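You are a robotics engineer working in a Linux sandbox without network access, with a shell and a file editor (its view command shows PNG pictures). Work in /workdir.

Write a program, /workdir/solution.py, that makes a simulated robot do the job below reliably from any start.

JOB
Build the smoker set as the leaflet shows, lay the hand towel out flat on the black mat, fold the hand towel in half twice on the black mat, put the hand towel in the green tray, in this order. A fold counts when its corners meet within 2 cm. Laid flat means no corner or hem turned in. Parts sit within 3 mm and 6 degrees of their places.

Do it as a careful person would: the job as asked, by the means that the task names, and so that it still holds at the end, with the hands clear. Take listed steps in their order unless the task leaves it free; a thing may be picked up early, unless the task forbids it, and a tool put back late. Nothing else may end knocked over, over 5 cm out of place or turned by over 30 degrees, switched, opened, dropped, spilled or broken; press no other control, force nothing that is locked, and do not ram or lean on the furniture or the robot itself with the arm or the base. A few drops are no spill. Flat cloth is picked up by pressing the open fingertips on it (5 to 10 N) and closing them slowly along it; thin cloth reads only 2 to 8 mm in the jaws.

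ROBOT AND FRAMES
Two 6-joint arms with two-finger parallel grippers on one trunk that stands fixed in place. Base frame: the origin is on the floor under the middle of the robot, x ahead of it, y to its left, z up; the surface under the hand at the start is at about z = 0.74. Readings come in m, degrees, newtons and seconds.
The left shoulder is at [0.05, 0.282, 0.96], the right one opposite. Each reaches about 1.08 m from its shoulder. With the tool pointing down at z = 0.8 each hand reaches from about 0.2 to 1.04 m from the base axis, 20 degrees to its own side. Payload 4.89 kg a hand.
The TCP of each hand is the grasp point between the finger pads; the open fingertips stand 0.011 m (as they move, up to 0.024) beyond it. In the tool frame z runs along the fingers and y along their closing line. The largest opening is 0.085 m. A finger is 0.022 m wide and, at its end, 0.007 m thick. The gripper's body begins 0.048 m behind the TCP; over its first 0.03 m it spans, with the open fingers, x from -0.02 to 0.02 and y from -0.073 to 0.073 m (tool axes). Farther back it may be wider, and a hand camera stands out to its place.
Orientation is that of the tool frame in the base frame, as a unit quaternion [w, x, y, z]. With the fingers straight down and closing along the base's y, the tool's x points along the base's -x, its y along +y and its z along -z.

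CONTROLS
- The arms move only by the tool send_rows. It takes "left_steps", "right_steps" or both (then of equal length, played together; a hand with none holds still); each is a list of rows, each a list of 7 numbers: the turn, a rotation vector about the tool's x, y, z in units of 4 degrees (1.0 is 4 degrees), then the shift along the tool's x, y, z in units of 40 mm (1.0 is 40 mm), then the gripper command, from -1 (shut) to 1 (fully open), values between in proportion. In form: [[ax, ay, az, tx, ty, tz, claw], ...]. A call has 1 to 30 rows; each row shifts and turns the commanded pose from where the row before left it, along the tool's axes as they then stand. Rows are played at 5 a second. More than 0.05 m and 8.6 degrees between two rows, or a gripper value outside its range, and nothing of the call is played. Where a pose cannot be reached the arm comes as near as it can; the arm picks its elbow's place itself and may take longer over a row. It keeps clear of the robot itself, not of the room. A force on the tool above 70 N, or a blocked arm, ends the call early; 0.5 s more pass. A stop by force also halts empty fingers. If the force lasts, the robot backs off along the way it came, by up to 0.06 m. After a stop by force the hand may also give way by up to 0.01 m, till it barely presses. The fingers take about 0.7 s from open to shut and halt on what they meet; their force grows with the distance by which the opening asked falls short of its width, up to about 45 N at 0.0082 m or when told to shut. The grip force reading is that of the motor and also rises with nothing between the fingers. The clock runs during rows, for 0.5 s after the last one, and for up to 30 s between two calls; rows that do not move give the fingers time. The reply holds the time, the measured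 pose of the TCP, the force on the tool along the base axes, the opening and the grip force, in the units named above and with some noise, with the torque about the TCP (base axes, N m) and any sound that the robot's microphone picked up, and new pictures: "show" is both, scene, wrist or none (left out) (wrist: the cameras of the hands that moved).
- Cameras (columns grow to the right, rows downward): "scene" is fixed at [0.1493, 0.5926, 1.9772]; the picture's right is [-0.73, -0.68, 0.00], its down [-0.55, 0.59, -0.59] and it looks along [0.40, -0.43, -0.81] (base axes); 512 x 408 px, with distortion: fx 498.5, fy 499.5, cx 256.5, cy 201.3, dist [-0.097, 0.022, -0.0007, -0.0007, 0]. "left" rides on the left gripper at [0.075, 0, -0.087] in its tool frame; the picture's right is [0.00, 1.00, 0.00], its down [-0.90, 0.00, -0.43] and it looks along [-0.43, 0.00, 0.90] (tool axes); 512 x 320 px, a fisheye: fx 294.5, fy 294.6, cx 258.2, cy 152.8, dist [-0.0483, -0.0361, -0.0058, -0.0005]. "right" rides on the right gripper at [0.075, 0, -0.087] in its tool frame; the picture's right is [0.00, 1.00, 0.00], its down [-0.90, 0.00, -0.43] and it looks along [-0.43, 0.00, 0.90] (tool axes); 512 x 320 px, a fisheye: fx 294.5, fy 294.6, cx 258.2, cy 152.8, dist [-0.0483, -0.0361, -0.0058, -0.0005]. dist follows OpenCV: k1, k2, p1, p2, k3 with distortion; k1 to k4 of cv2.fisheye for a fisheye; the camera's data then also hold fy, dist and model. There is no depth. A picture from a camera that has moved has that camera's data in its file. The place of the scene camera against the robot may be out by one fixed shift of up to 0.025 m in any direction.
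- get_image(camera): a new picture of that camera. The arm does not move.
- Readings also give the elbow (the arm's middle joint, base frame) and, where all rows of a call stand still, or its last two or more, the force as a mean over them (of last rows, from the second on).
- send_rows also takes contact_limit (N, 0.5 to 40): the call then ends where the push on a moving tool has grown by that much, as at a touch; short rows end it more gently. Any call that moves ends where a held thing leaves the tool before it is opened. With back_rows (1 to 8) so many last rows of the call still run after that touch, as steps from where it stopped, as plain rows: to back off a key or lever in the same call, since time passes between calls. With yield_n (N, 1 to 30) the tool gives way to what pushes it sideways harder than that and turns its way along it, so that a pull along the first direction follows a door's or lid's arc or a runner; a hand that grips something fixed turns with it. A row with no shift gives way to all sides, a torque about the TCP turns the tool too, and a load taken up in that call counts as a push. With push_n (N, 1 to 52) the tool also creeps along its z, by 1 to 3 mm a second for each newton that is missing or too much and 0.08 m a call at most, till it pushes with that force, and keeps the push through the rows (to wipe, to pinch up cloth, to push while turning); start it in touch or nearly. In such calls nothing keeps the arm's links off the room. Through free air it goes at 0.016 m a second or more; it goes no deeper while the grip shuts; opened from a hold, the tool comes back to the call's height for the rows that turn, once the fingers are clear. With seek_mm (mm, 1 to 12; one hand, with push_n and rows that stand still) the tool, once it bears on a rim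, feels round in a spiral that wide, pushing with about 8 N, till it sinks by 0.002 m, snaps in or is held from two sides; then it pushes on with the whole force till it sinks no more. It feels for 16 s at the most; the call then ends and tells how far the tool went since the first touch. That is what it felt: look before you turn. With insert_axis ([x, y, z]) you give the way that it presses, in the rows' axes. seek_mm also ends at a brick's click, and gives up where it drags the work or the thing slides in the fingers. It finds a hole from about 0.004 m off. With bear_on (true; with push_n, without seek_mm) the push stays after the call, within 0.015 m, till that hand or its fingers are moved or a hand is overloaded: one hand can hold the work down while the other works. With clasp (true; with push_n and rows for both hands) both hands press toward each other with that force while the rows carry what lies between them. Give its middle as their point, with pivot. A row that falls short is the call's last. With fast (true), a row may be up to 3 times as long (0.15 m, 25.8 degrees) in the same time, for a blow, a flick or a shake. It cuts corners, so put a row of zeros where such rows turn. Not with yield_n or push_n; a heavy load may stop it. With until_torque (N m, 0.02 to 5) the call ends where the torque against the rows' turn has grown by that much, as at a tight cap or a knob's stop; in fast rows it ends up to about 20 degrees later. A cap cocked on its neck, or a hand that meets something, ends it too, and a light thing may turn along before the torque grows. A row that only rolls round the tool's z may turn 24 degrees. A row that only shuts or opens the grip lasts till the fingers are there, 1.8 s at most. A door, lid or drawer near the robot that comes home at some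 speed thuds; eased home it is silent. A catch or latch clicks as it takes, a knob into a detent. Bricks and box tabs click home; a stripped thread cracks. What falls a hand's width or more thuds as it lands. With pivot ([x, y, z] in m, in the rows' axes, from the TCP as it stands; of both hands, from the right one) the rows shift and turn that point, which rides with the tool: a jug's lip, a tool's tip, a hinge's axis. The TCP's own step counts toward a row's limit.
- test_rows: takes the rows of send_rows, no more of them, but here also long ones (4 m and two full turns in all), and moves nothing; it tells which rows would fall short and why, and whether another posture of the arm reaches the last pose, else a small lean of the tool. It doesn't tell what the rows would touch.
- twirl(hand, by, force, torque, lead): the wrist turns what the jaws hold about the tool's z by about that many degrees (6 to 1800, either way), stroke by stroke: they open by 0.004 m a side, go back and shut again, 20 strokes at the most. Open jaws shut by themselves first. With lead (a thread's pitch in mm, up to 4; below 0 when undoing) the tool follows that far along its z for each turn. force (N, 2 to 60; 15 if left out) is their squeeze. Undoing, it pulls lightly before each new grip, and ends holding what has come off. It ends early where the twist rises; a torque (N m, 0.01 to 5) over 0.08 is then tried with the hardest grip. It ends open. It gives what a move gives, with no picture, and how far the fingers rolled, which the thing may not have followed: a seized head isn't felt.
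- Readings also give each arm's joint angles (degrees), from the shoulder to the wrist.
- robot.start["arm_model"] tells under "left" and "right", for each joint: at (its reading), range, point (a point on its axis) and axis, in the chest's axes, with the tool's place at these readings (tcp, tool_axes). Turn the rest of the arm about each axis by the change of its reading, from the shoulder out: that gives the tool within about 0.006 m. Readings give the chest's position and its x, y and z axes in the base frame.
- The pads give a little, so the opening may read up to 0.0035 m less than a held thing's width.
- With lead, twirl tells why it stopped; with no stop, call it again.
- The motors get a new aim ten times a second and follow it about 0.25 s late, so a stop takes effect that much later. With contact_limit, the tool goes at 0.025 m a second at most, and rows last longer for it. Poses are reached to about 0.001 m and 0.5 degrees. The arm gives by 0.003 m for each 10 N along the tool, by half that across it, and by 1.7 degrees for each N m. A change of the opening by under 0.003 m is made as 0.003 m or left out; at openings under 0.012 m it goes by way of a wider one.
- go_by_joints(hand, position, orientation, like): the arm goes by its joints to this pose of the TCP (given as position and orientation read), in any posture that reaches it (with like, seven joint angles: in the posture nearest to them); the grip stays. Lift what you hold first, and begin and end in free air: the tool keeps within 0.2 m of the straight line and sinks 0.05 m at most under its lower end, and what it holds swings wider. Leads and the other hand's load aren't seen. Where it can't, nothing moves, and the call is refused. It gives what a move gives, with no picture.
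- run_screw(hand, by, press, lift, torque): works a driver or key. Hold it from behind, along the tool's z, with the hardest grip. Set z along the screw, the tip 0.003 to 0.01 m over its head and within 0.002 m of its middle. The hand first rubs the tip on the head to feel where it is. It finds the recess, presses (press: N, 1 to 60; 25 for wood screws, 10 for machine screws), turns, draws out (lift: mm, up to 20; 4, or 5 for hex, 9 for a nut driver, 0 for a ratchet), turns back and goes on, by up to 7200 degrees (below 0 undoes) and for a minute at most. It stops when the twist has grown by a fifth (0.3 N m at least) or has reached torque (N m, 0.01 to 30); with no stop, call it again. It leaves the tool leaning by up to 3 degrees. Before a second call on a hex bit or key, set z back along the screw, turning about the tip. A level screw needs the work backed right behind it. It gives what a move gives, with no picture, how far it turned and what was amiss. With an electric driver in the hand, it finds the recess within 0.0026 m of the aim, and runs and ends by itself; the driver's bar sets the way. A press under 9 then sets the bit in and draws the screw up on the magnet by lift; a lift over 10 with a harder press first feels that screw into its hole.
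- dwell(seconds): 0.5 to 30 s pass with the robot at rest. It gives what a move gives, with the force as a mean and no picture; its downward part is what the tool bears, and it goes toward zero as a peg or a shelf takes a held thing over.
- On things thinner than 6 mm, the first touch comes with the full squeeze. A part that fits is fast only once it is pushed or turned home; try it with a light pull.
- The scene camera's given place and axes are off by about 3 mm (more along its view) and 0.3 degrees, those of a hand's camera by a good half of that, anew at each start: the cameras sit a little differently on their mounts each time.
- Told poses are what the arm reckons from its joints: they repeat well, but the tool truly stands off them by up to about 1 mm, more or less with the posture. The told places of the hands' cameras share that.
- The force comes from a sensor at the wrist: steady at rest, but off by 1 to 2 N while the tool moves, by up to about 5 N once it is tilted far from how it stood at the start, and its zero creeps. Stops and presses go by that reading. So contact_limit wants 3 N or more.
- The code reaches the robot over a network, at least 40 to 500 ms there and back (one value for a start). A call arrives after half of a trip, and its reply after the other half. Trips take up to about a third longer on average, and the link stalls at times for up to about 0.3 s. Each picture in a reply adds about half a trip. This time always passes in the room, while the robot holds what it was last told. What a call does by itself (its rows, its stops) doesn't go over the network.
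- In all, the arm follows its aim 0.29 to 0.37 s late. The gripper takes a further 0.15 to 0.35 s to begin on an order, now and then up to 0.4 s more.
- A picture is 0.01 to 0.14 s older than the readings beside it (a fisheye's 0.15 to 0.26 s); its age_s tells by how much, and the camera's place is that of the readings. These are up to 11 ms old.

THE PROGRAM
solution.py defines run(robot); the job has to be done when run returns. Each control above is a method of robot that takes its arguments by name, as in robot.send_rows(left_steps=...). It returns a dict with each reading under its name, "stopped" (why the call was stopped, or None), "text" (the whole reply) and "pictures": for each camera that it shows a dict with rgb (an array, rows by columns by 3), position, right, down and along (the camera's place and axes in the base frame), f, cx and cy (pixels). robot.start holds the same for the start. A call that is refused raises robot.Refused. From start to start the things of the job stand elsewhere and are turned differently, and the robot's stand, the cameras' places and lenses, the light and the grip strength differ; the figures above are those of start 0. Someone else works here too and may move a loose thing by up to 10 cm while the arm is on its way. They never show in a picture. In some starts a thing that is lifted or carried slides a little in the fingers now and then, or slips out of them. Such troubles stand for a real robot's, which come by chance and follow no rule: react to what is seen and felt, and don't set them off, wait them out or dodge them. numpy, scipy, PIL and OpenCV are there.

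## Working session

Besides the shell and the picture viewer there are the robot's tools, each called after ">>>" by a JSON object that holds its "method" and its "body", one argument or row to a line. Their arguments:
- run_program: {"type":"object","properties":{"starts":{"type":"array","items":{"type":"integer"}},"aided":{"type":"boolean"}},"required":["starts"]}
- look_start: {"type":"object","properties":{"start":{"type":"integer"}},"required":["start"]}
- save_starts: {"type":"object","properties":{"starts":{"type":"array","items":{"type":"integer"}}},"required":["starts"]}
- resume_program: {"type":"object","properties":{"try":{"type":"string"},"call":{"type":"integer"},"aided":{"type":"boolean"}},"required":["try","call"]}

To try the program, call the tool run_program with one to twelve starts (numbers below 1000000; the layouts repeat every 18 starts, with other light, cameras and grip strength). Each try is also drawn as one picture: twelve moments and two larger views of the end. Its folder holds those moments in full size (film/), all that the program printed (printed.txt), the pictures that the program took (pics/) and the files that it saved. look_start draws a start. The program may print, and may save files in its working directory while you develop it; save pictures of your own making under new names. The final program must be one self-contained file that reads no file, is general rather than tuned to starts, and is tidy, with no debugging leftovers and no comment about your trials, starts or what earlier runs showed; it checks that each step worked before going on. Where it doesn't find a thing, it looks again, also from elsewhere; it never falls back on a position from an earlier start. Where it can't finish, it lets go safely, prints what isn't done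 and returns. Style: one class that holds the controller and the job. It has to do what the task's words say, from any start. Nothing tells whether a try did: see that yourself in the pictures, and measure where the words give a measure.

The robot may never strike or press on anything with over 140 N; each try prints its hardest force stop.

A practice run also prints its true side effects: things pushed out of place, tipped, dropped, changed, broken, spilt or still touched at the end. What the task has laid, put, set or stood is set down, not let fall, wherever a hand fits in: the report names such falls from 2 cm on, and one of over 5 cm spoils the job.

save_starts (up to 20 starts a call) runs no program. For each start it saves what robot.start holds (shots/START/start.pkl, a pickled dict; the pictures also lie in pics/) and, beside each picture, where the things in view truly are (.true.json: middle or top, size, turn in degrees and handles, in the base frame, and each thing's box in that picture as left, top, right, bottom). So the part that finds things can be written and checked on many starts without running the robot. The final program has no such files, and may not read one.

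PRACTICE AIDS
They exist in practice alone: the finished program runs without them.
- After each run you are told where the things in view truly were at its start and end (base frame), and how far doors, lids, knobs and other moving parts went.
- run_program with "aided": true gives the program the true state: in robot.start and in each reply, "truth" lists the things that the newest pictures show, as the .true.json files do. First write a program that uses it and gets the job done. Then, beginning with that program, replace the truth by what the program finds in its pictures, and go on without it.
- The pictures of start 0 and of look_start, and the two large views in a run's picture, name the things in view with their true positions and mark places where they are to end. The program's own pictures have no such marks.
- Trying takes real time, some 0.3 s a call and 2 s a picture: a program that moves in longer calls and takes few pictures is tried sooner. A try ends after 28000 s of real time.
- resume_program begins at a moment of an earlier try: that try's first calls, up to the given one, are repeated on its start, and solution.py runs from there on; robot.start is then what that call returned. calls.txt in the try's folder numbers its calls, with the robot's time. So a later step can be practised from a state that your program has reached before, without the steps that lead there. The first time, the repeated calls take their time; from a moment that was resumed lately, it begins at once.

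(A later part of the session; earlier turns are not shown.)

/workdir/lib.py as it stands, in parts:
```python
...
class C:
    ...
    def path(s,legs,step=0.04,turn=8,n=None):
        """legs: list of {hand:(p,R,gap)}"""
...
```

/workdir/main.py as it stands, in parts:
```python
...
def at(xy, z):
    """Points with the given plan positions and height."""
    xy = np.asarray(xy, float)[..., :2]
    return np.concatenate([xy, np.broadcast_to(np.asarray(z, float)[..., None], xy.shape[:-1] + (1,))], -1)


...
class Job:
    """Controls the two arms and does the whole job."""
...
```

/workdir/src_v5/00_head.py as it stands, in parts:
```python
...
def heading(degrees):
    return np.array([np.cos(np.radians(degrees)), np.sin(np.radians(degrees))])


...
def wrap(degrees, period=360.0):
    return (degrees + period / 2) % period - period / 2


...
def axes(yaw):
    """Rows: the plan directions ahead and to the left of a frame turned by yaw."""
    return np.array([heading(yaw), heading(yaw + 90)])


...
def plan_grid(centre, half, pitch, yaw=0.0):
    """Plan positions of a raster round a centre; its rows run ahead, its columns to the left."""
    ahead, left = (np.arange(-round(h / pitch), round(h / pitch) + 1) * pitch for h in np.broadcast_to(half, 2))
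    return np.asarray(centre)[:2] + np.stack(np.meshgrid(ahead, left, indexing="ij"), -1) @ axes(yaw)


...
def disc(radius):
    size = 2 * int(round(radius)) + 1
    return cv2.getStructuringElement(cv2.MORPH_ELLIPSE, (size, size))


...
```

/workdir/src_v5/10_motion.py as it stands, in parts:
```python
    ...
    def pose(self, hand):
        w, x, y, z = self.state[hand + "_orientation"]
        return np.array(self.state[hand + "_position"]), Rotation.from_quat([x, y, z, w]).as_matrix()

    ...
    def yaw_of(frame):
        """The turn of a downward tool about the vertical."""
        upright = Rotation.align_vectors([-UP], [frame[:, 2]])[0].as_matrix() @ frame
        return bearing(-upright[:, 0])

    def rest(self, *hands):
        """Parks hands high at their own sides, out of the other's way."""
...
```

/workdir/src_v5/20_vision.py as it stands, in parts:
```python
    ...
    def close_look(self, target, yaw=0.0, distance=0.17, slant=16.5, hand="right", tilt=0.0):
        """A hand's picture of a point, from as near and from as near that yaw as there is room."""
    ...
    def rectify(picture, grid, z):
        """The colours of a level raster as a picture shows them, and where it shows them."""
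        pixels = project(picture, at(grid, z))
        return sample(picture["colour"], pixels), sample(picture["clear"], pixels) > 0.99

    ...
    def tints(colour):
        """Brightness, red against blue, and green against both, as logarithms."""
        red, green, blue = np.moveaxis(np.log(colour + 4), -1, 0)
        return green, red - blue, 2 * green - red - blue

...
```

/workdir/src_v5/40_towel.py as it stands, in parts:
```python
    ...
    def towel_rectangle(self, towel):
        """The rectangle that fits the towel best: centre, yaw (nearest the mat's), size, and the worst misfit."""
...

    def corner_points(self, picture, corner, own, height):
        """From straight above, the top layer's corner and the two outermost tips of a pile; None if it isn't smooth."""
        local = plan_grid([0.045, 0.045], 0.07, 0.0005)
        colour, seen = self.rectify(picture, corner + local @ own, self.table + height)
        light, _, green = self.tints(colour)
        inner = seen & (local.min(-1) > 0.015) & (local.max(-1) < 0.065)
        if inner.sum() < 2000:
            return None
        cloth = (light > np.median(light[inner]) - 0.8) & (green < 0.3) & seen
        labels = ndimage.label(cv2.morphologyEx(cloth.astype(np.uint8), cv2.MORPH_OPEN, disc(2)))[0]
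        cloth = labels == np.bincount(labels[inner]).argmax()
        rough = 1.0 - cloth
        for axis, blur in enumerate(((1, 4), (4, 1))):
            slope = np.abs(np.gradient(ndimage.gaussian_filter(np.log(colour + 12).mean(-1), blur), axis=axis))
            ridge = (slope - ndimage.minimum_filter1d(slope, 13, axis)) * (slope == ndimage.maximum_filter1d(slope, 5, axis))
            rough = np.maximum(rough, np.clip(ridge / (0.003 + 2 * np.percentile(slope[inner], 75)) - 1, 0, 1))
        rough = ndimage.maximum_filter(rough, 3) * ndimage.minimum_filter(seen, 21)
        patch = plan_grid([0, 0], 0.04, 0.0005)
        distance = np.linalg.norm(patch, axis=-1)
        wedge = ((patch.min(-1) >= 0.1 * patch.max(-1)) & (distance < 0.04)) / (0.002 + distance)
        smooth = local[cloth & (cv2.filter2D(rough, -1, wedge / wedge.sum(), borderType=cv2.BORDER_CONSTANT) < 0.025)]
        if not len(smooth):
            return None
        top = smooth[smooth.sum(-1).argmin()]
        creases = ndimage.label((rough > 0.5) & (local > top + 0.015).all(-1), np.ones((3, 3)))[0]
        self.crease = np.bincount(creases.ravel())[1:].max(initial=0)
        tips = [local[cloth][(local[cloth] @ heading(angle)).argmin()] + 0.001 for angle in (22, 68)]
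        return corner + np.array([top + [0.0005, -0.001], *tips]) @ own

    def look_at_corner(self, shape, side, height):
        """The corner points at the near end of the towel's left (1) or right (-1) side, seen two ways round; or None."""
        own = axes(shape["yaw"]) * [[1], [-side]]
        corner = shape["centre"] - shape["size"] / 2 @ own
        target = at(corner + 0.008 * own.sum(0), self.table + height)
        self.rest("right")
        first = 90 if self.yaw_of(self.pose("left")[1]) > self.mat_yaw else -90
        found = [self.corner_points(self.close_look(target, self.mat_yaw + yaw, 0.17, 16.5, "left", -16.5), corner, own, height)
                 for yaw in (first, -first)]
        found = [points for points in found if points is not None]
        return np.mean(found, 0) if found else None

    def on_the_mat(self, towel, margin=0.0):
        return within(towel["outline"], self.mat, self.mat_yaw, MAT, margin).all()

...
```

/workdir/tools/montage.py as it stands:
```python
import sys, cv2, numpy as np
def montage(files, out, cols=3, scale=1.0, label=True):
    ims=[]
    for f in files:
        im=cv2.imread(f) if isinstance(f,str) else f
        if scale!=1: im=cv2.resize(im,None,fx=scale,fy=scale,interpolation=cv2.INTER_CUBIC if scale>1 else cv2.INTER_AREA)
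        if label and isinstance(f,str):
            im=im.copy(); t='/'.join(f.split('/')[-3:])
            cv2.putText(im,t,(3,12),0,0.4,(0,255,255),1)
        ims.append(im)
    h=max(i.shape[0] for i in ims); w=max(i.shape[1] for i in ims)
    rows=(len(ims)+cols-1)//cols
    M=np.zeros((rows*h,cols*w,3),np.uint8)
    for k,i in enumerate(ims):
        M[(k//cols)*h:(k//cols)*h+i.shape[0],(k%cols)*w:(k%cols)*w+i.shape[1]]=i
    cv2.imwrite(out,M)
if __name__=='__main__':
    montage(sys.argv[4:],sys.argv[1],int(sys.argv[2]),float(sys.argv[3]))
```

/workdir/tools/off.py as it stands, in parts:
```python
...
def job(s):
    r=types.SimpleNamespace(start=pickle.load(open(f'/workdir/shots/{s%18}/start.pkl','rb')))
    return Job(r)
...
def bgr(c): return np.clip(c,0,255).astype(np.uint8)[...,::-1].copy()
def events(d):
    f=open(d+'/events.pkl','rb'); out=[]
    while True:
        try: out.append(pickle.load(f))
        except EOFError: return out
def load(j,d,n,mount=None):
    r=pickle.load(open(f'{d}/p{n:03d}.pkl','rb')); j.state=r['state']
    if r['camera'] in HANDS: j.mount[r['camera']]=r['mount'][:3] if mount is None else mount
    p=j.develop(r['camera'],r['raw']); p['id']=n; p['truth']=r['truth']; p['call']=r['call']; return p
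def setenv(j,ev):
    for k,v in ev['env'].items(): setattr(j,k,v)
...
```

View /tmp/a.png

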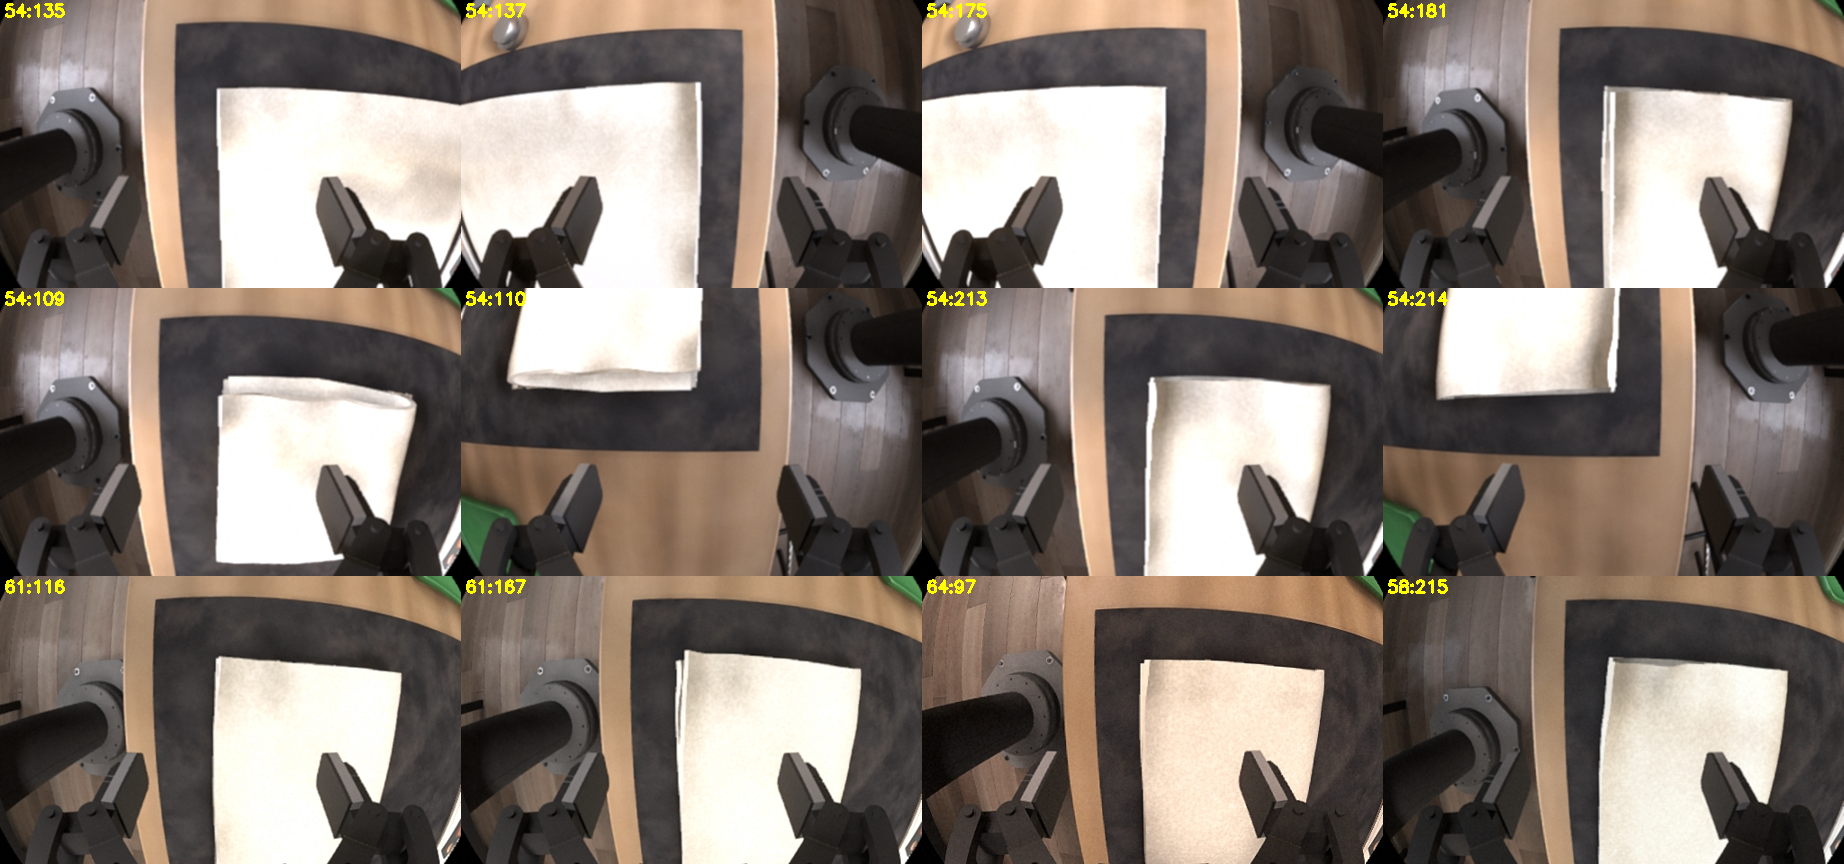

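```bash
cd /workdir && cat > tools/tm13.py <<'E'
import sys
sys.path.insert(0,'/workdir/tools')
from off import *
"""corner offsets (towel frame, relative to corner 1) before, at pinch, at release, after a transfer and after a pat"""
out=[]
for d in sys.argv[1:]:
    ev=events(d); j=job(0); order=None; name=d.split('start')[1].strip('/'); rec=None; done=None
    def off(e,yaw):
        c=np.array(e['truth']['hand towel']['own_corners'])[order]
        return (c[:,:2]-c[0,:2])@axes(yaw).T*1000
    for e in ev:
        if e['tag']=='order': order=e['order']
        if e['tag']=='towel' and e['towel'] is not None:
            setenv(j,e); sh=j.towel_rectangle(e['towel'])
            if e['stage'] in('move','tray') and rec and 'release' in rec:
                rec['end']=off(e,yaw1); rec['v']=e['v']; rec['name']=name+':%d'%e['pics'][0]; rec['st']=e['stage']; rec['sh']=sh; rec['z']=np.array(e['truth']['hand towel']['own_corners'])[order][:,2]*1000-742; out.append(rec); done=rec
            rec=None; last=e; yaw0=sh['yaw']
        if e['tag']=='patted': done['pat']=off(e,yaw1); last=e
        if e['tag']=='pinched' and e['stage'] in('move','tray'):
            rec=dict(before=off(last,yaw0),pinched=off(e,yaw0),gap=e['gaps']['left']); yaw1=wrap(j.places['tray'][3],90) if e['stage']=='tray' else j.mat_yaw
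        if e['tag']=='release' and rec: rec['release']=off(e,yaw1); rec['gap2']=e['gaps']['left']
sp=lambda o:np.linalg.norm(o[:,None]-o[None],axis=-1).max()
f=lambda o:' '.join('%3.0f,%3.0f'%tuple(p) for p in o[1:])
if __name__=='__main__':
  for key in sorted({str(r['v']) for r in out}):
    g=[r for r in out if str(r['v'])==key]; ok=[r for r in g if sp(r['end'])<45]
    print(key,len(g),'gap %.1f..%.1f'%(min(r['gap'] for r in g)*1000,max(r['gap'] for r in g)*1000))
    print('    ',' '.join('%s%d>%d>%d'%(r['st'][0],sp(r['before']),sp(r['release']),sp(r['end']))+('p%d'%sp(r['pat']) if 'pat' in r else '') for r in g))
    for a,b in(('before','release'),('release','end'),('before','end')):
        D=np.array([r[b]-r[a] for r in ok]); print('      %7s>%7s'%(a,b),f(np.median(D,0)),' sd',f(D.std(0)))
  D=np.array([r['pat']-r['end'] for r in out if 'pat' in r]); print('pat',f(np.median(D,0)),' sd',f(D.std(0)))
E
python3 tools/tm13.py runs/013_start*
```

```text
{'reach': 0.021, 'drop': 0.006, 'squeeze': 0.015} 6 gap 14.8..16.4
     m17>180>180 t22>14>19p20 t22>15>24p31 t12>31>13 m14>26>26p24 m15>28>19p20
       before>release   2,  1   1, -2  13, -8  sd   2,  4   6,  5  12, 13
      release>    end  -1,  0  -1,  1 -14,  0  sd   2,  2   3,  3   6,  7
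       before>    end   1, -0  -1, -3  -1, -5  sd   1,  2   4,  5   6,  8
{'reach': 0.021, 'drop': 0.006, 'squeeze': 0} 10 gap 7.6..11.2
     m22>30>38p37 m14>18>11 m14>19>17p21 m21>17>18p19 t13>15>14 t16>16>23p23 m19>36>25 m24>12>12p13 t24>12>14 m16>15>13
       before>release   0, -2  -1, -3   8,  2  sd   4,  4   5,  7   8, 13
      release>    end  -1,  2  -4,  3  -9, -1  sd   3,  4   4,  5   4,  8
       before>    end  -2, -0  -5, -5  -4, -2  sd   4,  4   4,  5   7, 10
{'reach': 0.021, 'drop': 0.022, 'squeeze': 0.015} 5 gap 13.6..15.6
     m17>204>204 t26>60>60 t11>15>12 m28>28>25 t11>39>25p25
       before>release  -0,  0  -2, -3   3,-18  sd   1,  3  12, 11  20, 11
      release>    end   0,  0   2,  1 -10,  1  sd   3,  3   6,  3  14,  3
       before>    end   1,  2  -4, -3  -7,-23  sd   4,  6   9, 10   7, 12
{'reach': 0.021, 'drop': 0.022, 'squeeze': 0} 16 gap 8.0..12.4
     t11>12>14p14 m22>18>22 t21>15>20 m14>9>17 m21>8>18 t18>8>27 m17>22>19 m23>9>6p6 m15>18>13p15 t25>22>21p21 m13>25>17 t17>17>18 m22>8>24 t13>8>17p17 t20>21>24p26 m19>37>31p29
       before>release  -1, -1  -5, -4   6,  0  sd   3,  3   6,  4   8,  6
      release>    end  -3,  0  -5,  1 -16, -3  sd   4,  3   5,  4   9,  6
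       before>    end  -3,  0  -8, -3  -8, -2  sd   4,  3   7,  4   8,  5
{'reach': 0.026, 'drop': 0.006, 'squeeze': 0.015} 2 gap 14.8..15.9
     m15>222>227 t19>21>28p27
       before>release   5,  5   1, -6   3, -5  sd   0,  0   0,  0   0,  0
      release>    end -14,-10 -19, -6 -23, -6  sd   0,  0   0,  0   0,  0
       before>    end  -9, -5 -18,-12 -20,-11  sd   0,  0   0,  0   0,  0
{'reach': 0.026, 'drop': 0.006, 'squeeze': 0} 12 gap 8.1..13.3
     t22>15>19 t37>25>34p33 m14>15>13 m21>16>16 t10>15>13p14 t6>9>10p12 m13>19>18p22 m28>10>23 m24>8>18p19 t19>12>24p27 m21>14>17 t29>21>26p27
       before>release  -3, -3  -6, -8   1, -2  sd   4,  4   6,  7   7,  8
      release>    end  -1,  1  -2,  4 -11,  2  sd   5,  4   5,  6   6,  6
       before>    end  -4, -3  -7, -3  -5,  1  sd   5,  4   6,  4   6,  6
{'reach': 0.026, 'drop': 0.022, 'squeeze': 0.015} 6 gap 13.6..17.5
     t22>14>51 m20>142>142 m16>20>11p10 t15>12>20 t20>20>33p37 m18>30>11
       before>release   1,  3   3, -0  15,  3  sd   3,  7   4,  6   4,  9
      release>    end  -4,  0  -8, -4 -14, -3  sd   6,  9   4,  8   3, 16
       before>    end   0,  2  -1, -1   1,  4  sd   7,  5   7,  7   6,  9
{'reach': 0.026, 'drop': 0.022, 'squeeze': 0} 19 gap 6.8..14.8
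     m24>17>21p22 m22>40>26 m13>16>11p11 t25>13>41 t17>18>16p17 t19>19>31 m19>26>23p22 m24>8>18p21 t21>19>34p44 m15>18>17 t17>21>43 m26>18>33 t33>17>27 t23>15>22 m30>7>20 t24>9>31 m17>17>12 t17>18>19p21 t13>18>20p21
       before>release   1, -0   0, -5   7, -1  sd   5,  7   7,  8  10, 10
      release>    end  -6, -1  -7, -1 -20, -4  sd   9,  8  11,  8  11,  9
       before>    end  -4,  0  -6, -3 -10, -4  sd  10,  8  11,  8  12,  8
pat  -1,  0  -1,  0  -1,  0  sd   2,  1   2,  1   2,  1
```

```bash
cd /workdir
cat > /tmp/c0.py <<'E'
import sys; sys.path.insert(0,'/workdir/tools')
from off import *
D=[]
for d in sorted(glob.glob('/workdir/runs/013_start*')):
    j=job(0); name=d.split('start')[1]
    for e in events(d):
        if e['tag']=='order': order=e['order']
        if e['tag']=='corner':
            setenv(j,e); p=load(j,d,e['pic']); c=np.array(e['truth']['hand towel']['own_corners'])[order]; L=(c[:,:2]-e['corner'])@e['own'].T
            left=np.linalg.det(e['own'])<0; st=e['stage']; ids={'flat':[0] if left else [3],'fold1':[0,1] if left else [3,2]}.get(st,[0,1,2,3])
            local=plan_grid([0.045,0.045],0.07,0.0005); colour,seen=j.rectify(p,e['corner']+local@e['own'],0.74+e['height'])
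            D.append(dict(name=name+':%d'%e['pic'],st=st,L=L[ids],z=c[ids,2],colour=colour.astype(np.float16),seen=seen))
pickle.dump(D,open('/tmp/corners.pkl','wb'))
E
python3 /tmp/c0.py
cat > /tmp/c1.py <<'E'
import sys; sys.path.insert(0,'/workdir/tools')
from off import *
D=pickle.load(open('/tmp/corners.pkl','rb')); local=plan_grid([0.045,0.045],0.07,0.0005)
def detect(d,W=13,FLOOR=0.003,MULT=2,COV=0.025,LEN=0.04,S2=4,SL=0.1):
    colour,seen=d['colour'].astype(np.float32),d['seen']
    light,_,green=Job.tints(colour)
    inner=seen&(local.min(-1)>0.015)&(local.max(-1)<0.065)
    cloth=(light>np.median(light[inner])-0.8)&(green<0.3)&seen
    labels=ndimage.label(cv2.morphologyEx(cloth.astype(np.uint8),cv2.MORPH_OPEN,disc(2)))[0]
    cloth=labels==np.bincount(labels[inner]).argmax()
    rough=1.0-cloth; lum=np.log(colour+12).mean(-1)
    for axis,blur in enumerate(((1,S2),(S2,1))):
        slope=np.abs(np.gradient(ndimage.gaussian_filter(lum,blur),axis=axis))
        ridge=(slope-(ndimage.minimum_filter1d(slope,W,axis) if W>0 else ndimage.grey_opening(slope,(-W,1) if axis==0 else (1,-W))))*(slope==ndimage.maximum_filter1d(slope,5,axis))
        rough=np.maximum(rough,np.clip(ridge/(FLOOR+MULT*np.percentile(slope[inner],75))-1,0,1))
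    rough=ndimage.maximum_filter(rough,3)*ndimage.minimum_filter(seen,21)
    patch=plan_grid([0,0],LEN,0.0005); distance=np.linalg.norm(patch,axis=-1)
    wedge=((patch.min(-1)>=SL*patch.max(-1))&(distance<LEN))/(0.002+distance)
    smooth=local[cloth&(cv2.filter2D(rough,-1,wedge/wedge.sum(),borderType=cv2.BORDER_CONSTANT)<COV)]
    top=smooth[smooth.sum(-1).argmin()]
    tips=[local[cloth][(local[cloth]@heading(a)).argmin()]+0.001 for a in(22,68)]
    return np.array([top+[0.0005,-0.001],*tips]),rough
def err(d,M):
    L=d['L']; return (M-[L[-1],*[L[(L@heading(a)).argmin()] for a in(22,68)]])*1000
def show(ds,out,**k):
    ims=[]
    for d in ds:
        M,rough=detect(d,**k); c=d['colour'].astype(np.float32); m=np.median(c[80:180,80:180]); im=bgr((c-m)*2+170)[:170,:170]
        im2=cv2.cvtColor((rough*255).astype(np.uint8),cv2.COLOR_GRAY2BGR)[:170,:170]; im=np.vstack([im,im2])
        for o in(0,170):
          for q,colr in zip(d['L'][::-1],((0,0,255),(0,200,255),(0,200,0),(255,0,0))):
            r=(q-local[0,0])/0.0005; cv2.circle(im,(int(r[1]),int(r[0])+o),2,colr,-1)
          for q in M: r=(q-local[0,0])/0.0005; cv2.drawMarker(im,(int(r[1]),int(r[0])+o),(255,0,255),cv2.MARKER_CROSS,7)
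        cv2.putText(im,d['name']+d['st'],(60,14),0,0.4,(0,255,255),1); ims.append(im)
    while len(ims)%10: ims.append(0*im)
    cv2.imwrite(out,np.vstack([np.hstack(ims[i:i+10]) for i in range(0,len(ims),10)]))
if __name__=='__main__':
    G=[d for d in D if d['st']!='flat' and np.abs(d['L']).max()<0.034]
    for k in [{},dict(W=7),dict(FLOOR=0.006,MULT=1.5),dict(W=-7,FLOOR=0.002,MULT=1),dict(W=-9,FLOOR=0.002,MULT=1.5),dict(W=-9,FLOOR=0.003,MULT=1),dict(W=-11,FLOOR=0.003,MULT=1.5),dict(W=-7,FLOOR=0.001,MULT=1.2)]:
        E=np.array([err(d,detect(d,**k)[0]) for d in G]); P=(E[0::2]+E[1::2])/2; t=P[:,0]; m=np.median(t,0); r=np.linalg.norm(t-m,axis=1)
        print(k,len(P),m.round(1),'med %.1f p90 %.1f'%(np.median(r),np.percentile(r,90)),'inward',((t-m).max(1)>5).sum(),'outward',((t-m).min(1)<-5).sum())
E
python3 /tmp/c1.py
```

```text
{} 191 [ 0.4 -0.9] med 2.2 p90 5.3 inward 16 outward 5
{'W': 7} 191 [ 0.1 -1. ] med 2.1 p90 4.3 inward 7 outward 6
{'FLOOR': 0.006, 'MULT': 1.5} 191 [ 0.1 -1. ] med 2.1 p90 4.8 inward 12 outward 7
{'W': -7, 'FLOOR': 0.002, 'MULT': 1} 191 [2.5 1.3] med 4.7 p90 14.8 inward 76 outward 10
{'W': -9, 'FLOOR': 0.002, 'MULT': 1.5} 191 [ 0.4 -0.4] med 2.2 p90 6.2 inward 25 outward 5
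{'W': -9, 'FLOOR': 0.003, 'MULT': 1} 191 [0.7 0.1] med 2.8 p90 9.1 inward 43 outward 5
{'W': -11, 'FLOOR': 0.003, 'MULT': 1.5} 191 [ 0.3 -0.8] med 2.2 p90 4.5 inward 10 outward 5
{'W': -7, 'FLOOR': 0.001, 'MULT': 1.2} 191 [4.4 1.6] med 7.0 p90 20.9 inward 91 outward 33
```

```bash
cd /workdir && cat > /tmp/c2.py <<'E'
import sys; sys.path.insert(0,'/tmp')
from c1 import *
G=[d for d in D if d['st']!='flat' and np.abs(d['L']).max()<0.034]
k=dict(W=-9,FLOOR=0.002,MULT=2.2)
for k in [dict(W=-9,FLOOR=0.003,MULT=2),dict(W=-7,FLOOR=0.002,MULT=2),dict(W=-11,FLOOR=0.004,MULT=2),dict(W=-9,FLOOR=0.004,MULT=1.5),dict(W=7,FLOOR=0.004,MULT=1.7),dict(W=-9,FLOOR=0.003,MULT=1.7)]:
    E=np.array([err(d,detect(d,**k)[0]) for d in G]); P=(E[0::2]+E[1::2])/2; t=P[:,0]; m=np.median(t,0); r=np.linalg.norm(t-m,axis=1)
    print(k,len(P),m.round(1),'med %.1f p90 %.1f'%(np.median(r),np.percentile(r,90)),'inward',((t-m).max(1)>5).sum(),'outward',((t-m).min(1)<-5).sum())
bad=np.argsort(-r)[:15]; show([G[2*i+s] for i in bad for s in(0,1)],'/tmp/a.png',**k)
E
python3 /tmp/c2.py
```

```text
{'W': -9, 'FLOOR': 0.003, 'MULT': 2} 191 [-0.1 -1.1] med 2.1 p90 4.1 inward 4 outward 6
{'W': -7, 'FLOOR': 0.002, 'MULT': 2} 191 [-0.  -1.2] med 2.1 p90 4.3 inward 6 outward 6
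{'W': -11, 'FLOOR': 0.004, 'MULT': 2} 191 [-0.1 -1.1] med 2.1 p90 4.0 inward 4 outward 7
{'W': -9, 'FLOOR': 0.004, 'MULT': 1.5} 191 [ 0.  -1.1] med 2.1 p90 4.1 inward 4 outward 6
{'W': 7, 'FLOOR': 0.004, 'MULT': 1.7} 191 [ 0.1 -1.1] med 2.1 p90 4.0 inward 5 outward 7
{'W': -9, 'FLOOR': 0.003, 'MULT': 1.7} 191 [ 0.  -1.1] med 2.1 p90 4.5 inward 6 outward 5
```

View /tmp/a.png

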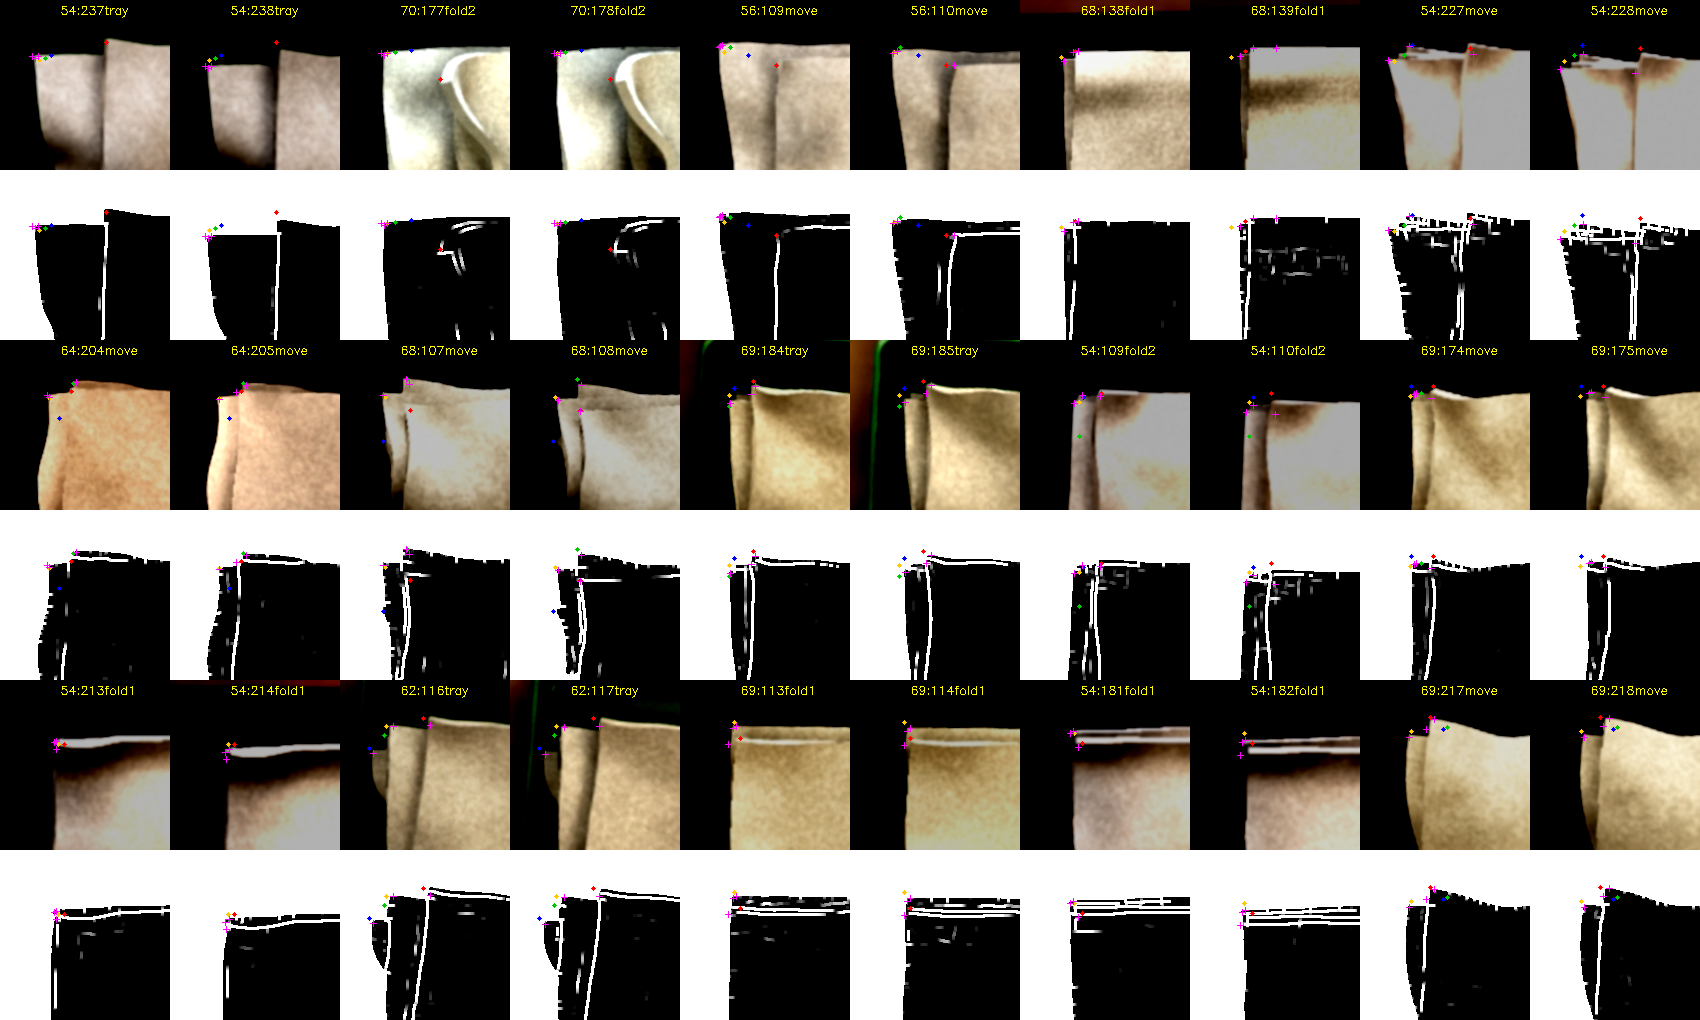

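```bash
cd /workdir && python3 - <<'E'
p='src/40_towel.py'; s=open(p).read()
a=s.index("    def corner_points"); b=s.index("    def on_the_mat")
s=s[:a]+'''    def corner_points(self, picture, corner, own, height):
        """From straight above, the top layer's corner and the two outermost tips of a pile; None if the top is creased."""
        local = plan_grid([0.045, 0.045], 0.07, 0.0005)
        colour, seen = self.rectify(picture, corner + local @ own, self.table + height)
        light, _, green = self.tints(colour)
        inner = seen & (local.min(-1) > 0.015) & (local.max(-1) < 0.065)
        cloth = seen & (light > np.median(light[inner]) - 0.8) & (green < 0.3) if inner.any() else inner
        labels = ndimage.label(cv2.morphologyEx(cloth.astype(np.uint8), cv2.MORPH_OPEN, disc(2)))[0]
        if np.count_nonzero(labels[inner]) < 4000:
            return None
        cloth = labels == np.bincount(labels[inner])[1:].argmax() + 1
        rough = 1.0 - cloth
        for axis, blur, window in ((0, (1, 4), (9, 1)), (1, (4, 1), (1, 9))):
            slope = np.abs(np.gradient(ndimage.gaussian_filter(np.log(colour + 12).mean(-1), blur), axis=axis))
            ridge = ndimage.white_tophat(slope, window) * (slope == ndimage.maximum_filter1d(slope, 5, axis))
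            rough = np.maximum(rough, np.clip(ridge / (0.004 + 1.5 * np.percentile(slope[inner], 75)) - 1, 0, 1))
        rough = ndimage.maximum_filter(rough, 3) * ndimage.minimum_filter(seen, 21)
        patch = plan_grid([0, 0], 0.04, 0.0005)
        distance = np.linalg.norm(patch, axis=-1)
        wedge = ((patch.min(-1) >= 0.1 * patch.max(-1)) & (distance < 0.04)) / (0.002 + distance)
        smooth = cloth & (cv2.filter2D(rough, -1, wedge / wedge.sum(), borderType=cv2.BORDER_CONSTANT) < 0.025)
        top = local.reshape(-1, 2)[np.where(smooth, local.sum(-1), 1).argmin()]
        creases = ndimage.label((rough > 0.5) & (local > top + 0.015).all(-1), np.ones((3, 3)))[0]
        self.crease = np.bincount(creases.ravel())[1:].max(initial=0)
        if not smooth.any() or self.crease > 350:
            return None
        tips = [local[cloth][(local[cloth] @ heading(angle)).argmin()] for angle in (22, 68)]
        return corner + (np.array([top, *tips]) + [(0.0005, 0.0), (0.0012, -0.0005), (0.0005, 0.0007)]) @ own

    def look_at_corner(self, shape, side, height):
        """The corner points at the near end of the towel's left (1) or right (-1) side, seen two ways round; or None."""
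        own = axes(shape["yaw"]) * [[1], [-side]]
        corner = shape["centre"] - shape["size"] / 2 @ own
        target = at(corner + 0.008 * own.sum(0), self.table + height)
        self.rest("right")
        first = 90 if self.yaw_of(self.pose("left")[1]) > self.mat_yaw else -90
        found = [self.corner_points(self.close_look(target, self.mat_yaw + yaw, 0.17, 16.5, "left", -16.5), corner, own, height)
                 for yaw in (first, -first)]
        found = [points for points in found if points is not None]
        if not found:
            return None
        points, insets = np.mean(found, 0), [top - tip for top, _, tip in found]
        if np.linalg.norm(insets[0] - insets[-1]) > 0.006:
            points[0] = points[2] + max(insets, key=np.linalg.norm)
        return points

'''+s[b:]
open(p,'w').write(s)
E
./build.sh
cat > tools/tstage.py <<'E'
import sys
sys.path.insert(0,'/workdir/tools')
from off import *
"""replays the corner looks: measured against true corners"""
R=[]
for d in sys.argv[1:]:
    j=job(0); name=d.split('start')[1].strip('/'); pend=[]; cur={}
    for e in events(d):
        if e['tag']=='order': order=e['order']; cur={}
        if e['tag']=='towel' and e['towel'] is not None: setenv(j,e); sh=j.towel_rectangle(e['towel'])
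        if e['tag']!='corner': continue
        setenv(j,e); pend.append(j.corner_points(load(j,d,e['pic']),e['corner'],e['own'],e['height']))
        if len(pend)<2: continue
        it=iter(pend); k=job(0); k.rest=lambda *a:0; k.close_look=lambda *a:0; k.corner_points=lambda *a:next(it); k.mat_yaw=0
        P=k.look_at_corner(sh,1,0); pend=[]; c=np.array(e['truth']['hand towel']['own_corners'])[order]
        st=e['stage']+('' if np.linalg.det(e['own'])<0 else 'R'); cur[st]=dict(P=P,c=c,sh=sh,name=name+':%d'%e['pic'],v=e['v'])
        if st in('fold2','move','tray'): R.append((st,dict(cur)))
pickle.dump(R,open('/tmp/stage.pkl','wb'))
E
python3 tools/tstage.py runs/013_start*
cat > /tmp/y2.py <<'E'
import sys; sys.path.insert(0,'/workdir/tools')
from off import *
R=pickle.load(open('/tmp/stage.pkl','rb')); sp=lambda o:np.linalg.norm(o[:,None,:2]-o[None,:,:2],axis=-1).max()*1000
E=[];T=[]
for st,c in R:
    if st!='fold2': continue
    if any(c[k]['P'] is None for k in c): print('none',[c[k]['name'] for k in c if c[k]['P'] is None]); continue
    A=axes(c['fold1']['sh']['yaw']); f=lambda p:np.asarray(p)[...,:2]@A.T
    p1=f(c['flat']['P'][1:].mean(0)); p4=f(c['flatR']['P'][1:].mean(0)); t2=f(c['fold1']['P'][0]); t3=f(c['fold1R']['P'][0]); P=f(c['fold2']['P']); C1=f(c['fold1']['c']); C2=f(c['fold2']['c'])
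    E.append(np.r_[p1-C1[0],p4-C1[3],t2-C1[1],t3-C1[2],p1-C2[0],t2-C2[1],P[0]-C2[3],P[2]-C2[2]]*1000)
    T.append((round(sp(C2)),round(sp(np.array([p1+[0.0017,0],t2-[0.0013,0.001],*P]))),round((P[2]-P[0])[1]*1000)))
E=np.array(E); print('p1,p4,t2,t3 | p1,t2,top,tip'); print(np.median(E,0).round(1)); print(E.std(0).round(1)); print(sorted(T))
T=[]
for st,c in R:
    if st=='fold2': continue
    e=c[st]; P=e['P']
    T.append((round(sp(e['c'])),-1 if P is None else round(sp(P)),-1 if P is None else round(((P[2]-P[0])@axes(e['sh']['yaw']).T)[1]*1000),*np.round(e['sh']['size']*1000).astype(int).tolist(),round(e['sh']['misfit']*1000),int(e['v']['drop']*1000)))
for t in sorted(T): print(*t,end=' | ')
E
python3 /tmp/y2.py
```

```text
none ['70:178']
p1,p4,t2,t3 | p1,t2,top,tip
[-2.8 -0.6 -2.6  2.2  0.7  0.6 -0.5  0.8 -2.1  0.4  1.6  1.6 -0.6  0.3
 -0.1  0.4]
[1.8 1.6 1.8 1.6 1.6 1.7 2.2 2.9 1.7 1.8 2.6 2.1 1.6 1.2 3.4 1.4]
[(13, 13, 12), (13, 14, 13), (14, 14, 11), (14, 14, 12), (14, 14, 13), (14, 15, 15), (15, 15, 14), (15, 15, 15), (15, 16, 13), (15, 18, 10), (16, 16, 16), (16, 17, 12), (16, 17, 16), (16, 18, 16), (17, 18, 16), (17, 18, 18), (17, 19, 17), (17, 19, 17), (18, 18, 18), (19, 19, 16), (19, 19, 19), (20, 20, 17), (21, 14, 12), (21, 21, 21), (21, 22, 15), (21, 23, 19), (22, 22, 14), (22, 23, 19), (22, 24, 20), (22, 25, 18), (23, 24, 22), (24, 22, 13), (24, 23, 15), (24, 26, 22), (25, 24, 12), (25, 25, 13), (26, 25, 15), (29, 27, 13), (29, 29, 15), (31, 30, 16)]
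6 4 0 133 130 12 22 | 11 7 6 136 134 7 6 | 11 9 5 117 135 42 22 | 11 11 11 128 132 11 22 | 11 12 12 137 130 10 22 | 11 13 12 134 130 14 6 | 12 9 8 128 136 9 22 | 13 10 10 137 132 8 6 | 13 11 11 130 128 11 22 | 13 13 13 133 135 6 22 | 13 14 12 130 142 39 6 | 13 14 14 133 134 8 6 | 14 7 6 135 134 16 6 | 14 8 8 131 133 11 6 | 14 14 14 138 129 11 6 | 15 14 14 137 131 13 22 | 15 16 15 138 131 16 6 | 16 12 10 132 133 20 22 | 16 14 13 140 128 12 6 | 17 12 10 139 136 16 22 | 17 14 12 139 135 6 22 | 17 16 12 133 133 6 22 | 17 16 15 134 132 14 6 | 17 17 17 130 139 12 6 | 17 18 18 133 136 10 22 | 18 14 10 132 134 17 22 | 18 14 11 139 133 12 6 | 18 16 13 138 134 8 22 | 18 19 19 132 136 8 22 | 18 20 20 133 138 9 6 | 19 13 9 133 131 11 6 | 19 17 17 137 133 10 22 | 19 18 18 130 136 15 6 | 19 19 19 126 142 39 6 | 19 20 19 134 132 16 6 | 20 16 16 129 138 7 22 | 20 17 17 137 130 17 22 | 20 19 19 137 139 10 22 | 20 21 21 141 139 13 22 | 21 21 18 133 137 10 22 | 21 22 22 130 139 9 22 | 22 3 2 130 137 11 22 | 22 15 15 136 132 10 22 | 22 19 16 142 135 8 22 | 23 14 14 132 141 8 6 | 23 24 23 135 137 12 6 | 24 14 14 131 140 12 6 | 24 24 23 137 129 14 22 | 24 24 24 132 135 8 22 | 25 15 9 141 133 12 6 | 25 18 13 137 135 7 22 | 25 27 26 130 139 9 6 | 26 17 17 134 136 8 6 | 26 18 18 138 139 5 22 | 26 20 19 141 137 6 6 | 26 26 26 138 139 8 22 | 27 9 8 130 135 6 22 | 27 32 32 131 138 13 22 | 28 18 18 136 135 7 6 | 28 28 21 134 136 13 22 | 31 32 29 138 131 12 22 | 32 16 12 139 134 7 22 | 32 31 30 128 142 40 22 | 33 15 14 130 134 6 22 | 34 12 12 128 138 5 22 | 34 17 15 137 137 11 22 | 35 -1 -1 127 145 10 6 | 39 42 42 133 142 11 6 | 
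```

```bash
cd /workdir && cat > /tmp/y3.py <<'E'
import sys; sys.argv=['']+sorted(__import__('glob').glob('/workdir/runs/013_start*'))
sys.path.insert(0,'/workdir/tools')
from tm13 import *
for r in sorted([r for r in out if r['v']['drop']<0.01 and r['v']['squeeze']==0],key=lambda r:(r['v']['reach'],sp(r['end']))):
    print(r['name'],r['st'][0],int(r['v']['reach']*1000),'%4.1f'%(r['gap']*1000),'|',f(r['before']),'|',f(r['pinched']),'|',f(r['release']),'|',f(r['end']),'|%d'%sp(r['end']),r['z'].round().astype(int))
E
python3 /tmp/y3.py; python3 - <<'E'
import sys; sys.path.insert(0,'/workdir/tools')
from off import *
for d in('56','64','66','70'):
    print(d,[(e['tag'],e['pic'],e['v']['reach'],e['v']['drop']) for e in events('/workdir/runs/013_start'+d) if e['tag'] in('pinched','release') and e['stage'] in('move','tray') and e['v']['squeeze']==0 and e['v']['drop']<0.01])
E
```

```text
58:104 m 21  8.9 |   7,  1   2,  3  -1,-11 |   8, -1   7, -0  13,-12 |   8, -1   6, -0  13,-13 |   7,  5  -1,  8   2, -3 |11 [ 3  8 22 28]
69:172 m 21  8.1 |  11,  3  12,  4  -1,-16 |   4, -5   6, -4   8,-10 |   3, -5   6, -5   7,-10 |   3, -5   5,  0  -1,-11 |12 [ 3  9 16 26]
71:101 m 21 10.4 |   1,  6   7,  4   1,-10 |  -0,  4   9,  1  13, -5 |  -1,  3   8,  1  12, -5 |  -1,  2   4, -2   4,-10 |13 [ 6 12 23 29]
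59:195 t 21 11.2 |  -5, -4 -13,  6  -9, -0 |  -1,  3  -6, 13  -2,  3 |  -1,  4  -6, 15  -2,  2 |  -3, -0 -10, 10 -10,  2 |14 [ 7 16 23 37]
70:151 t 21  9.3 |   6,  6  -6,  5 -10,-14 |   3, -0  -2,  7   2, -4 |   3,  1  -2,  8   2, -4 |   2,  6  -9, 10  -9, -5 |14 [ 5 14 24 29]
58:183 m 21  7.6 |   5,  2  -8,  5  -3, -9 |   4, -2  -8,  6   7, -4 |   3, -2  -8,  5   9, -5 |   0,  1 -15,  2 -10,-13 |17 [ 7 12  8 19]
58:227 m 21  8.9 |  -3, -2  11, 14  16, -3 |   1, -3   1,  0  15,-10 |   1, -2   2,  1  15, -9 |  -5, -3   1,  7   5,-11 |18 [ 4 14 14 25]
61:188 t 21 11.2 |   0,  8  13,  2   8, -6 |   3,  9  12,  0  12, -4 |   3, 10  12,  1  11, -5 |  -3,  6   3, -4  -7,-17 |23 [ 5 10 18 21]
66:94 m 21  8.4 |   4,  4  12, 15  14, -1 |   3, -1   4,  2  15,-10 |   3, -1   4,  2   6,-34 |   4,  6   4,  6  -1,-19 |25 [ 4 13 19 32]
54:225 m 21  8.5 |  -2, -4  11, 14  15, -5 |   3, -3   6,  0  19,-15 |   2, -3   5,  1   6,-29 |   5,  4   8,  9   1,-29 |38 [ 3 10 14 30]
64:119 t 26 11.0 |  -3,  3  -2,  6   2,  5 |  -8, -1  -8, -1  -0, -4 |  -9, -2  -8, -1  -1, -6 |  -6, -2  -7,  2 -10, -5 |10 [ 6 10 16 32]
59:186 m 26 10.4 |   0, -1   1, 13   3,  2 |  -4, -5  -5,  1   3,-12 |  -4, -5  -6,  1   2,-12 |  -5, -4 -13,  5  -9, -1 |13 [ 3  6 13 30]
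62:199 t 26 13.2 |   5,  6   5,  6   5, -4 |   6,  7   5,  7   6, -7 |   6,  8   5,  7   6, -7 |   6, 10   5, 10   1, -3 |13 [ 5  9 15 22]
61:179 m 26 12.1 |   5,  5  21,  4  12, -6 |  -0,  6  12,  0  14, -2 |   0,  6  12, -0  14, -3 |   1,  8  13,  1   7, -7 |16 [ 4  9 15 22]
70:209 m 26  9.9 |  -7, -1   0, 14  -3, -7 |  -1, -4  -1,  5   4, -7 |  -1, -4  -1,  6   5, -7 |  -1,  2  -0, 15  -3, -2 |17 [ 3  8 10 21]
69:215 m 26  8.1 |   8,  3  17, 18   5,  4 |   5, -4   6, -4   5, -7 |   4, -4   6, -4   5, -7 |  -1, -2   3, 16  -5,  7 |18 [ 3  8 19 29]
66:142 m 26  9.5 |  -2,  1  -2, 13  -0,  1 |   1, -2  -1,  5   9, -5 |   1, -1  -1,  5  13, -8 |  -6, -4 -13,  7 -15,-11 |18 [ 3  5 11 18]
54:123 t 26  8.9 |  11, -7  -2, -2 -10,-15 |  12,-10   3,  0   4, -6 |  12,-10   4, -0   5, -6 |  12, -7  -0, -1  -7,-11 |19 [ 5 11 11 16]
68:148 m 26  8.4 |   1,  3  14, 25  15, 10 |  -1,  1  -1,  7   7, -1 |  -1, -0  -2,  6   6, -1 | -14, -6  -6, 16  -6,  2 |23 [ 3  7  8 22]
69:225 t 26 11.2 |  -3, -2   3, 16  -6,  6 |   2,  2  -2, 11  -9,  5 |   2,  2  -2, 12  -9,  6 |  -7, -5  -0, 19 -10, 12 |24 [ 5  6 10 23]
71:288 t 26 13.3 |  -1, -0  -3,  1  -9,-28 |  -7, -6 -12, -8   1,-21 |  -5, -4 -10, -6   4,-21 |  -7, -3 -14, -6 -13,-23 |26 [ 5 12 15 28]
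54:235 t 26 12.9 |   5,  4   8,  9   1,-28 |  -1, -6  -7,-10   8,-25 |  -0, -5  -5,-10   8,-24 |   1,  3   2,  6  -5,-28 |34 [ 5 11 19 26]
56 []
64 [('pinched', 116, 0.026, 0.006), ('release', 118, 0.026, 0.006)]
66 [('pinched', 92, 0.021, 0.006), ('release', 93, 0.021, 0.006), ('pinched', 140, 0.026, 0.006), ('release', 141, 0.026, 0.006)]
70 [('pinched', 148, 0.021, 0.006), ('release', 150, 0.021, 0.006), ('pinched', 207, 0.026, 0.006), ('release', 208, 0.026, 0.006)]
```

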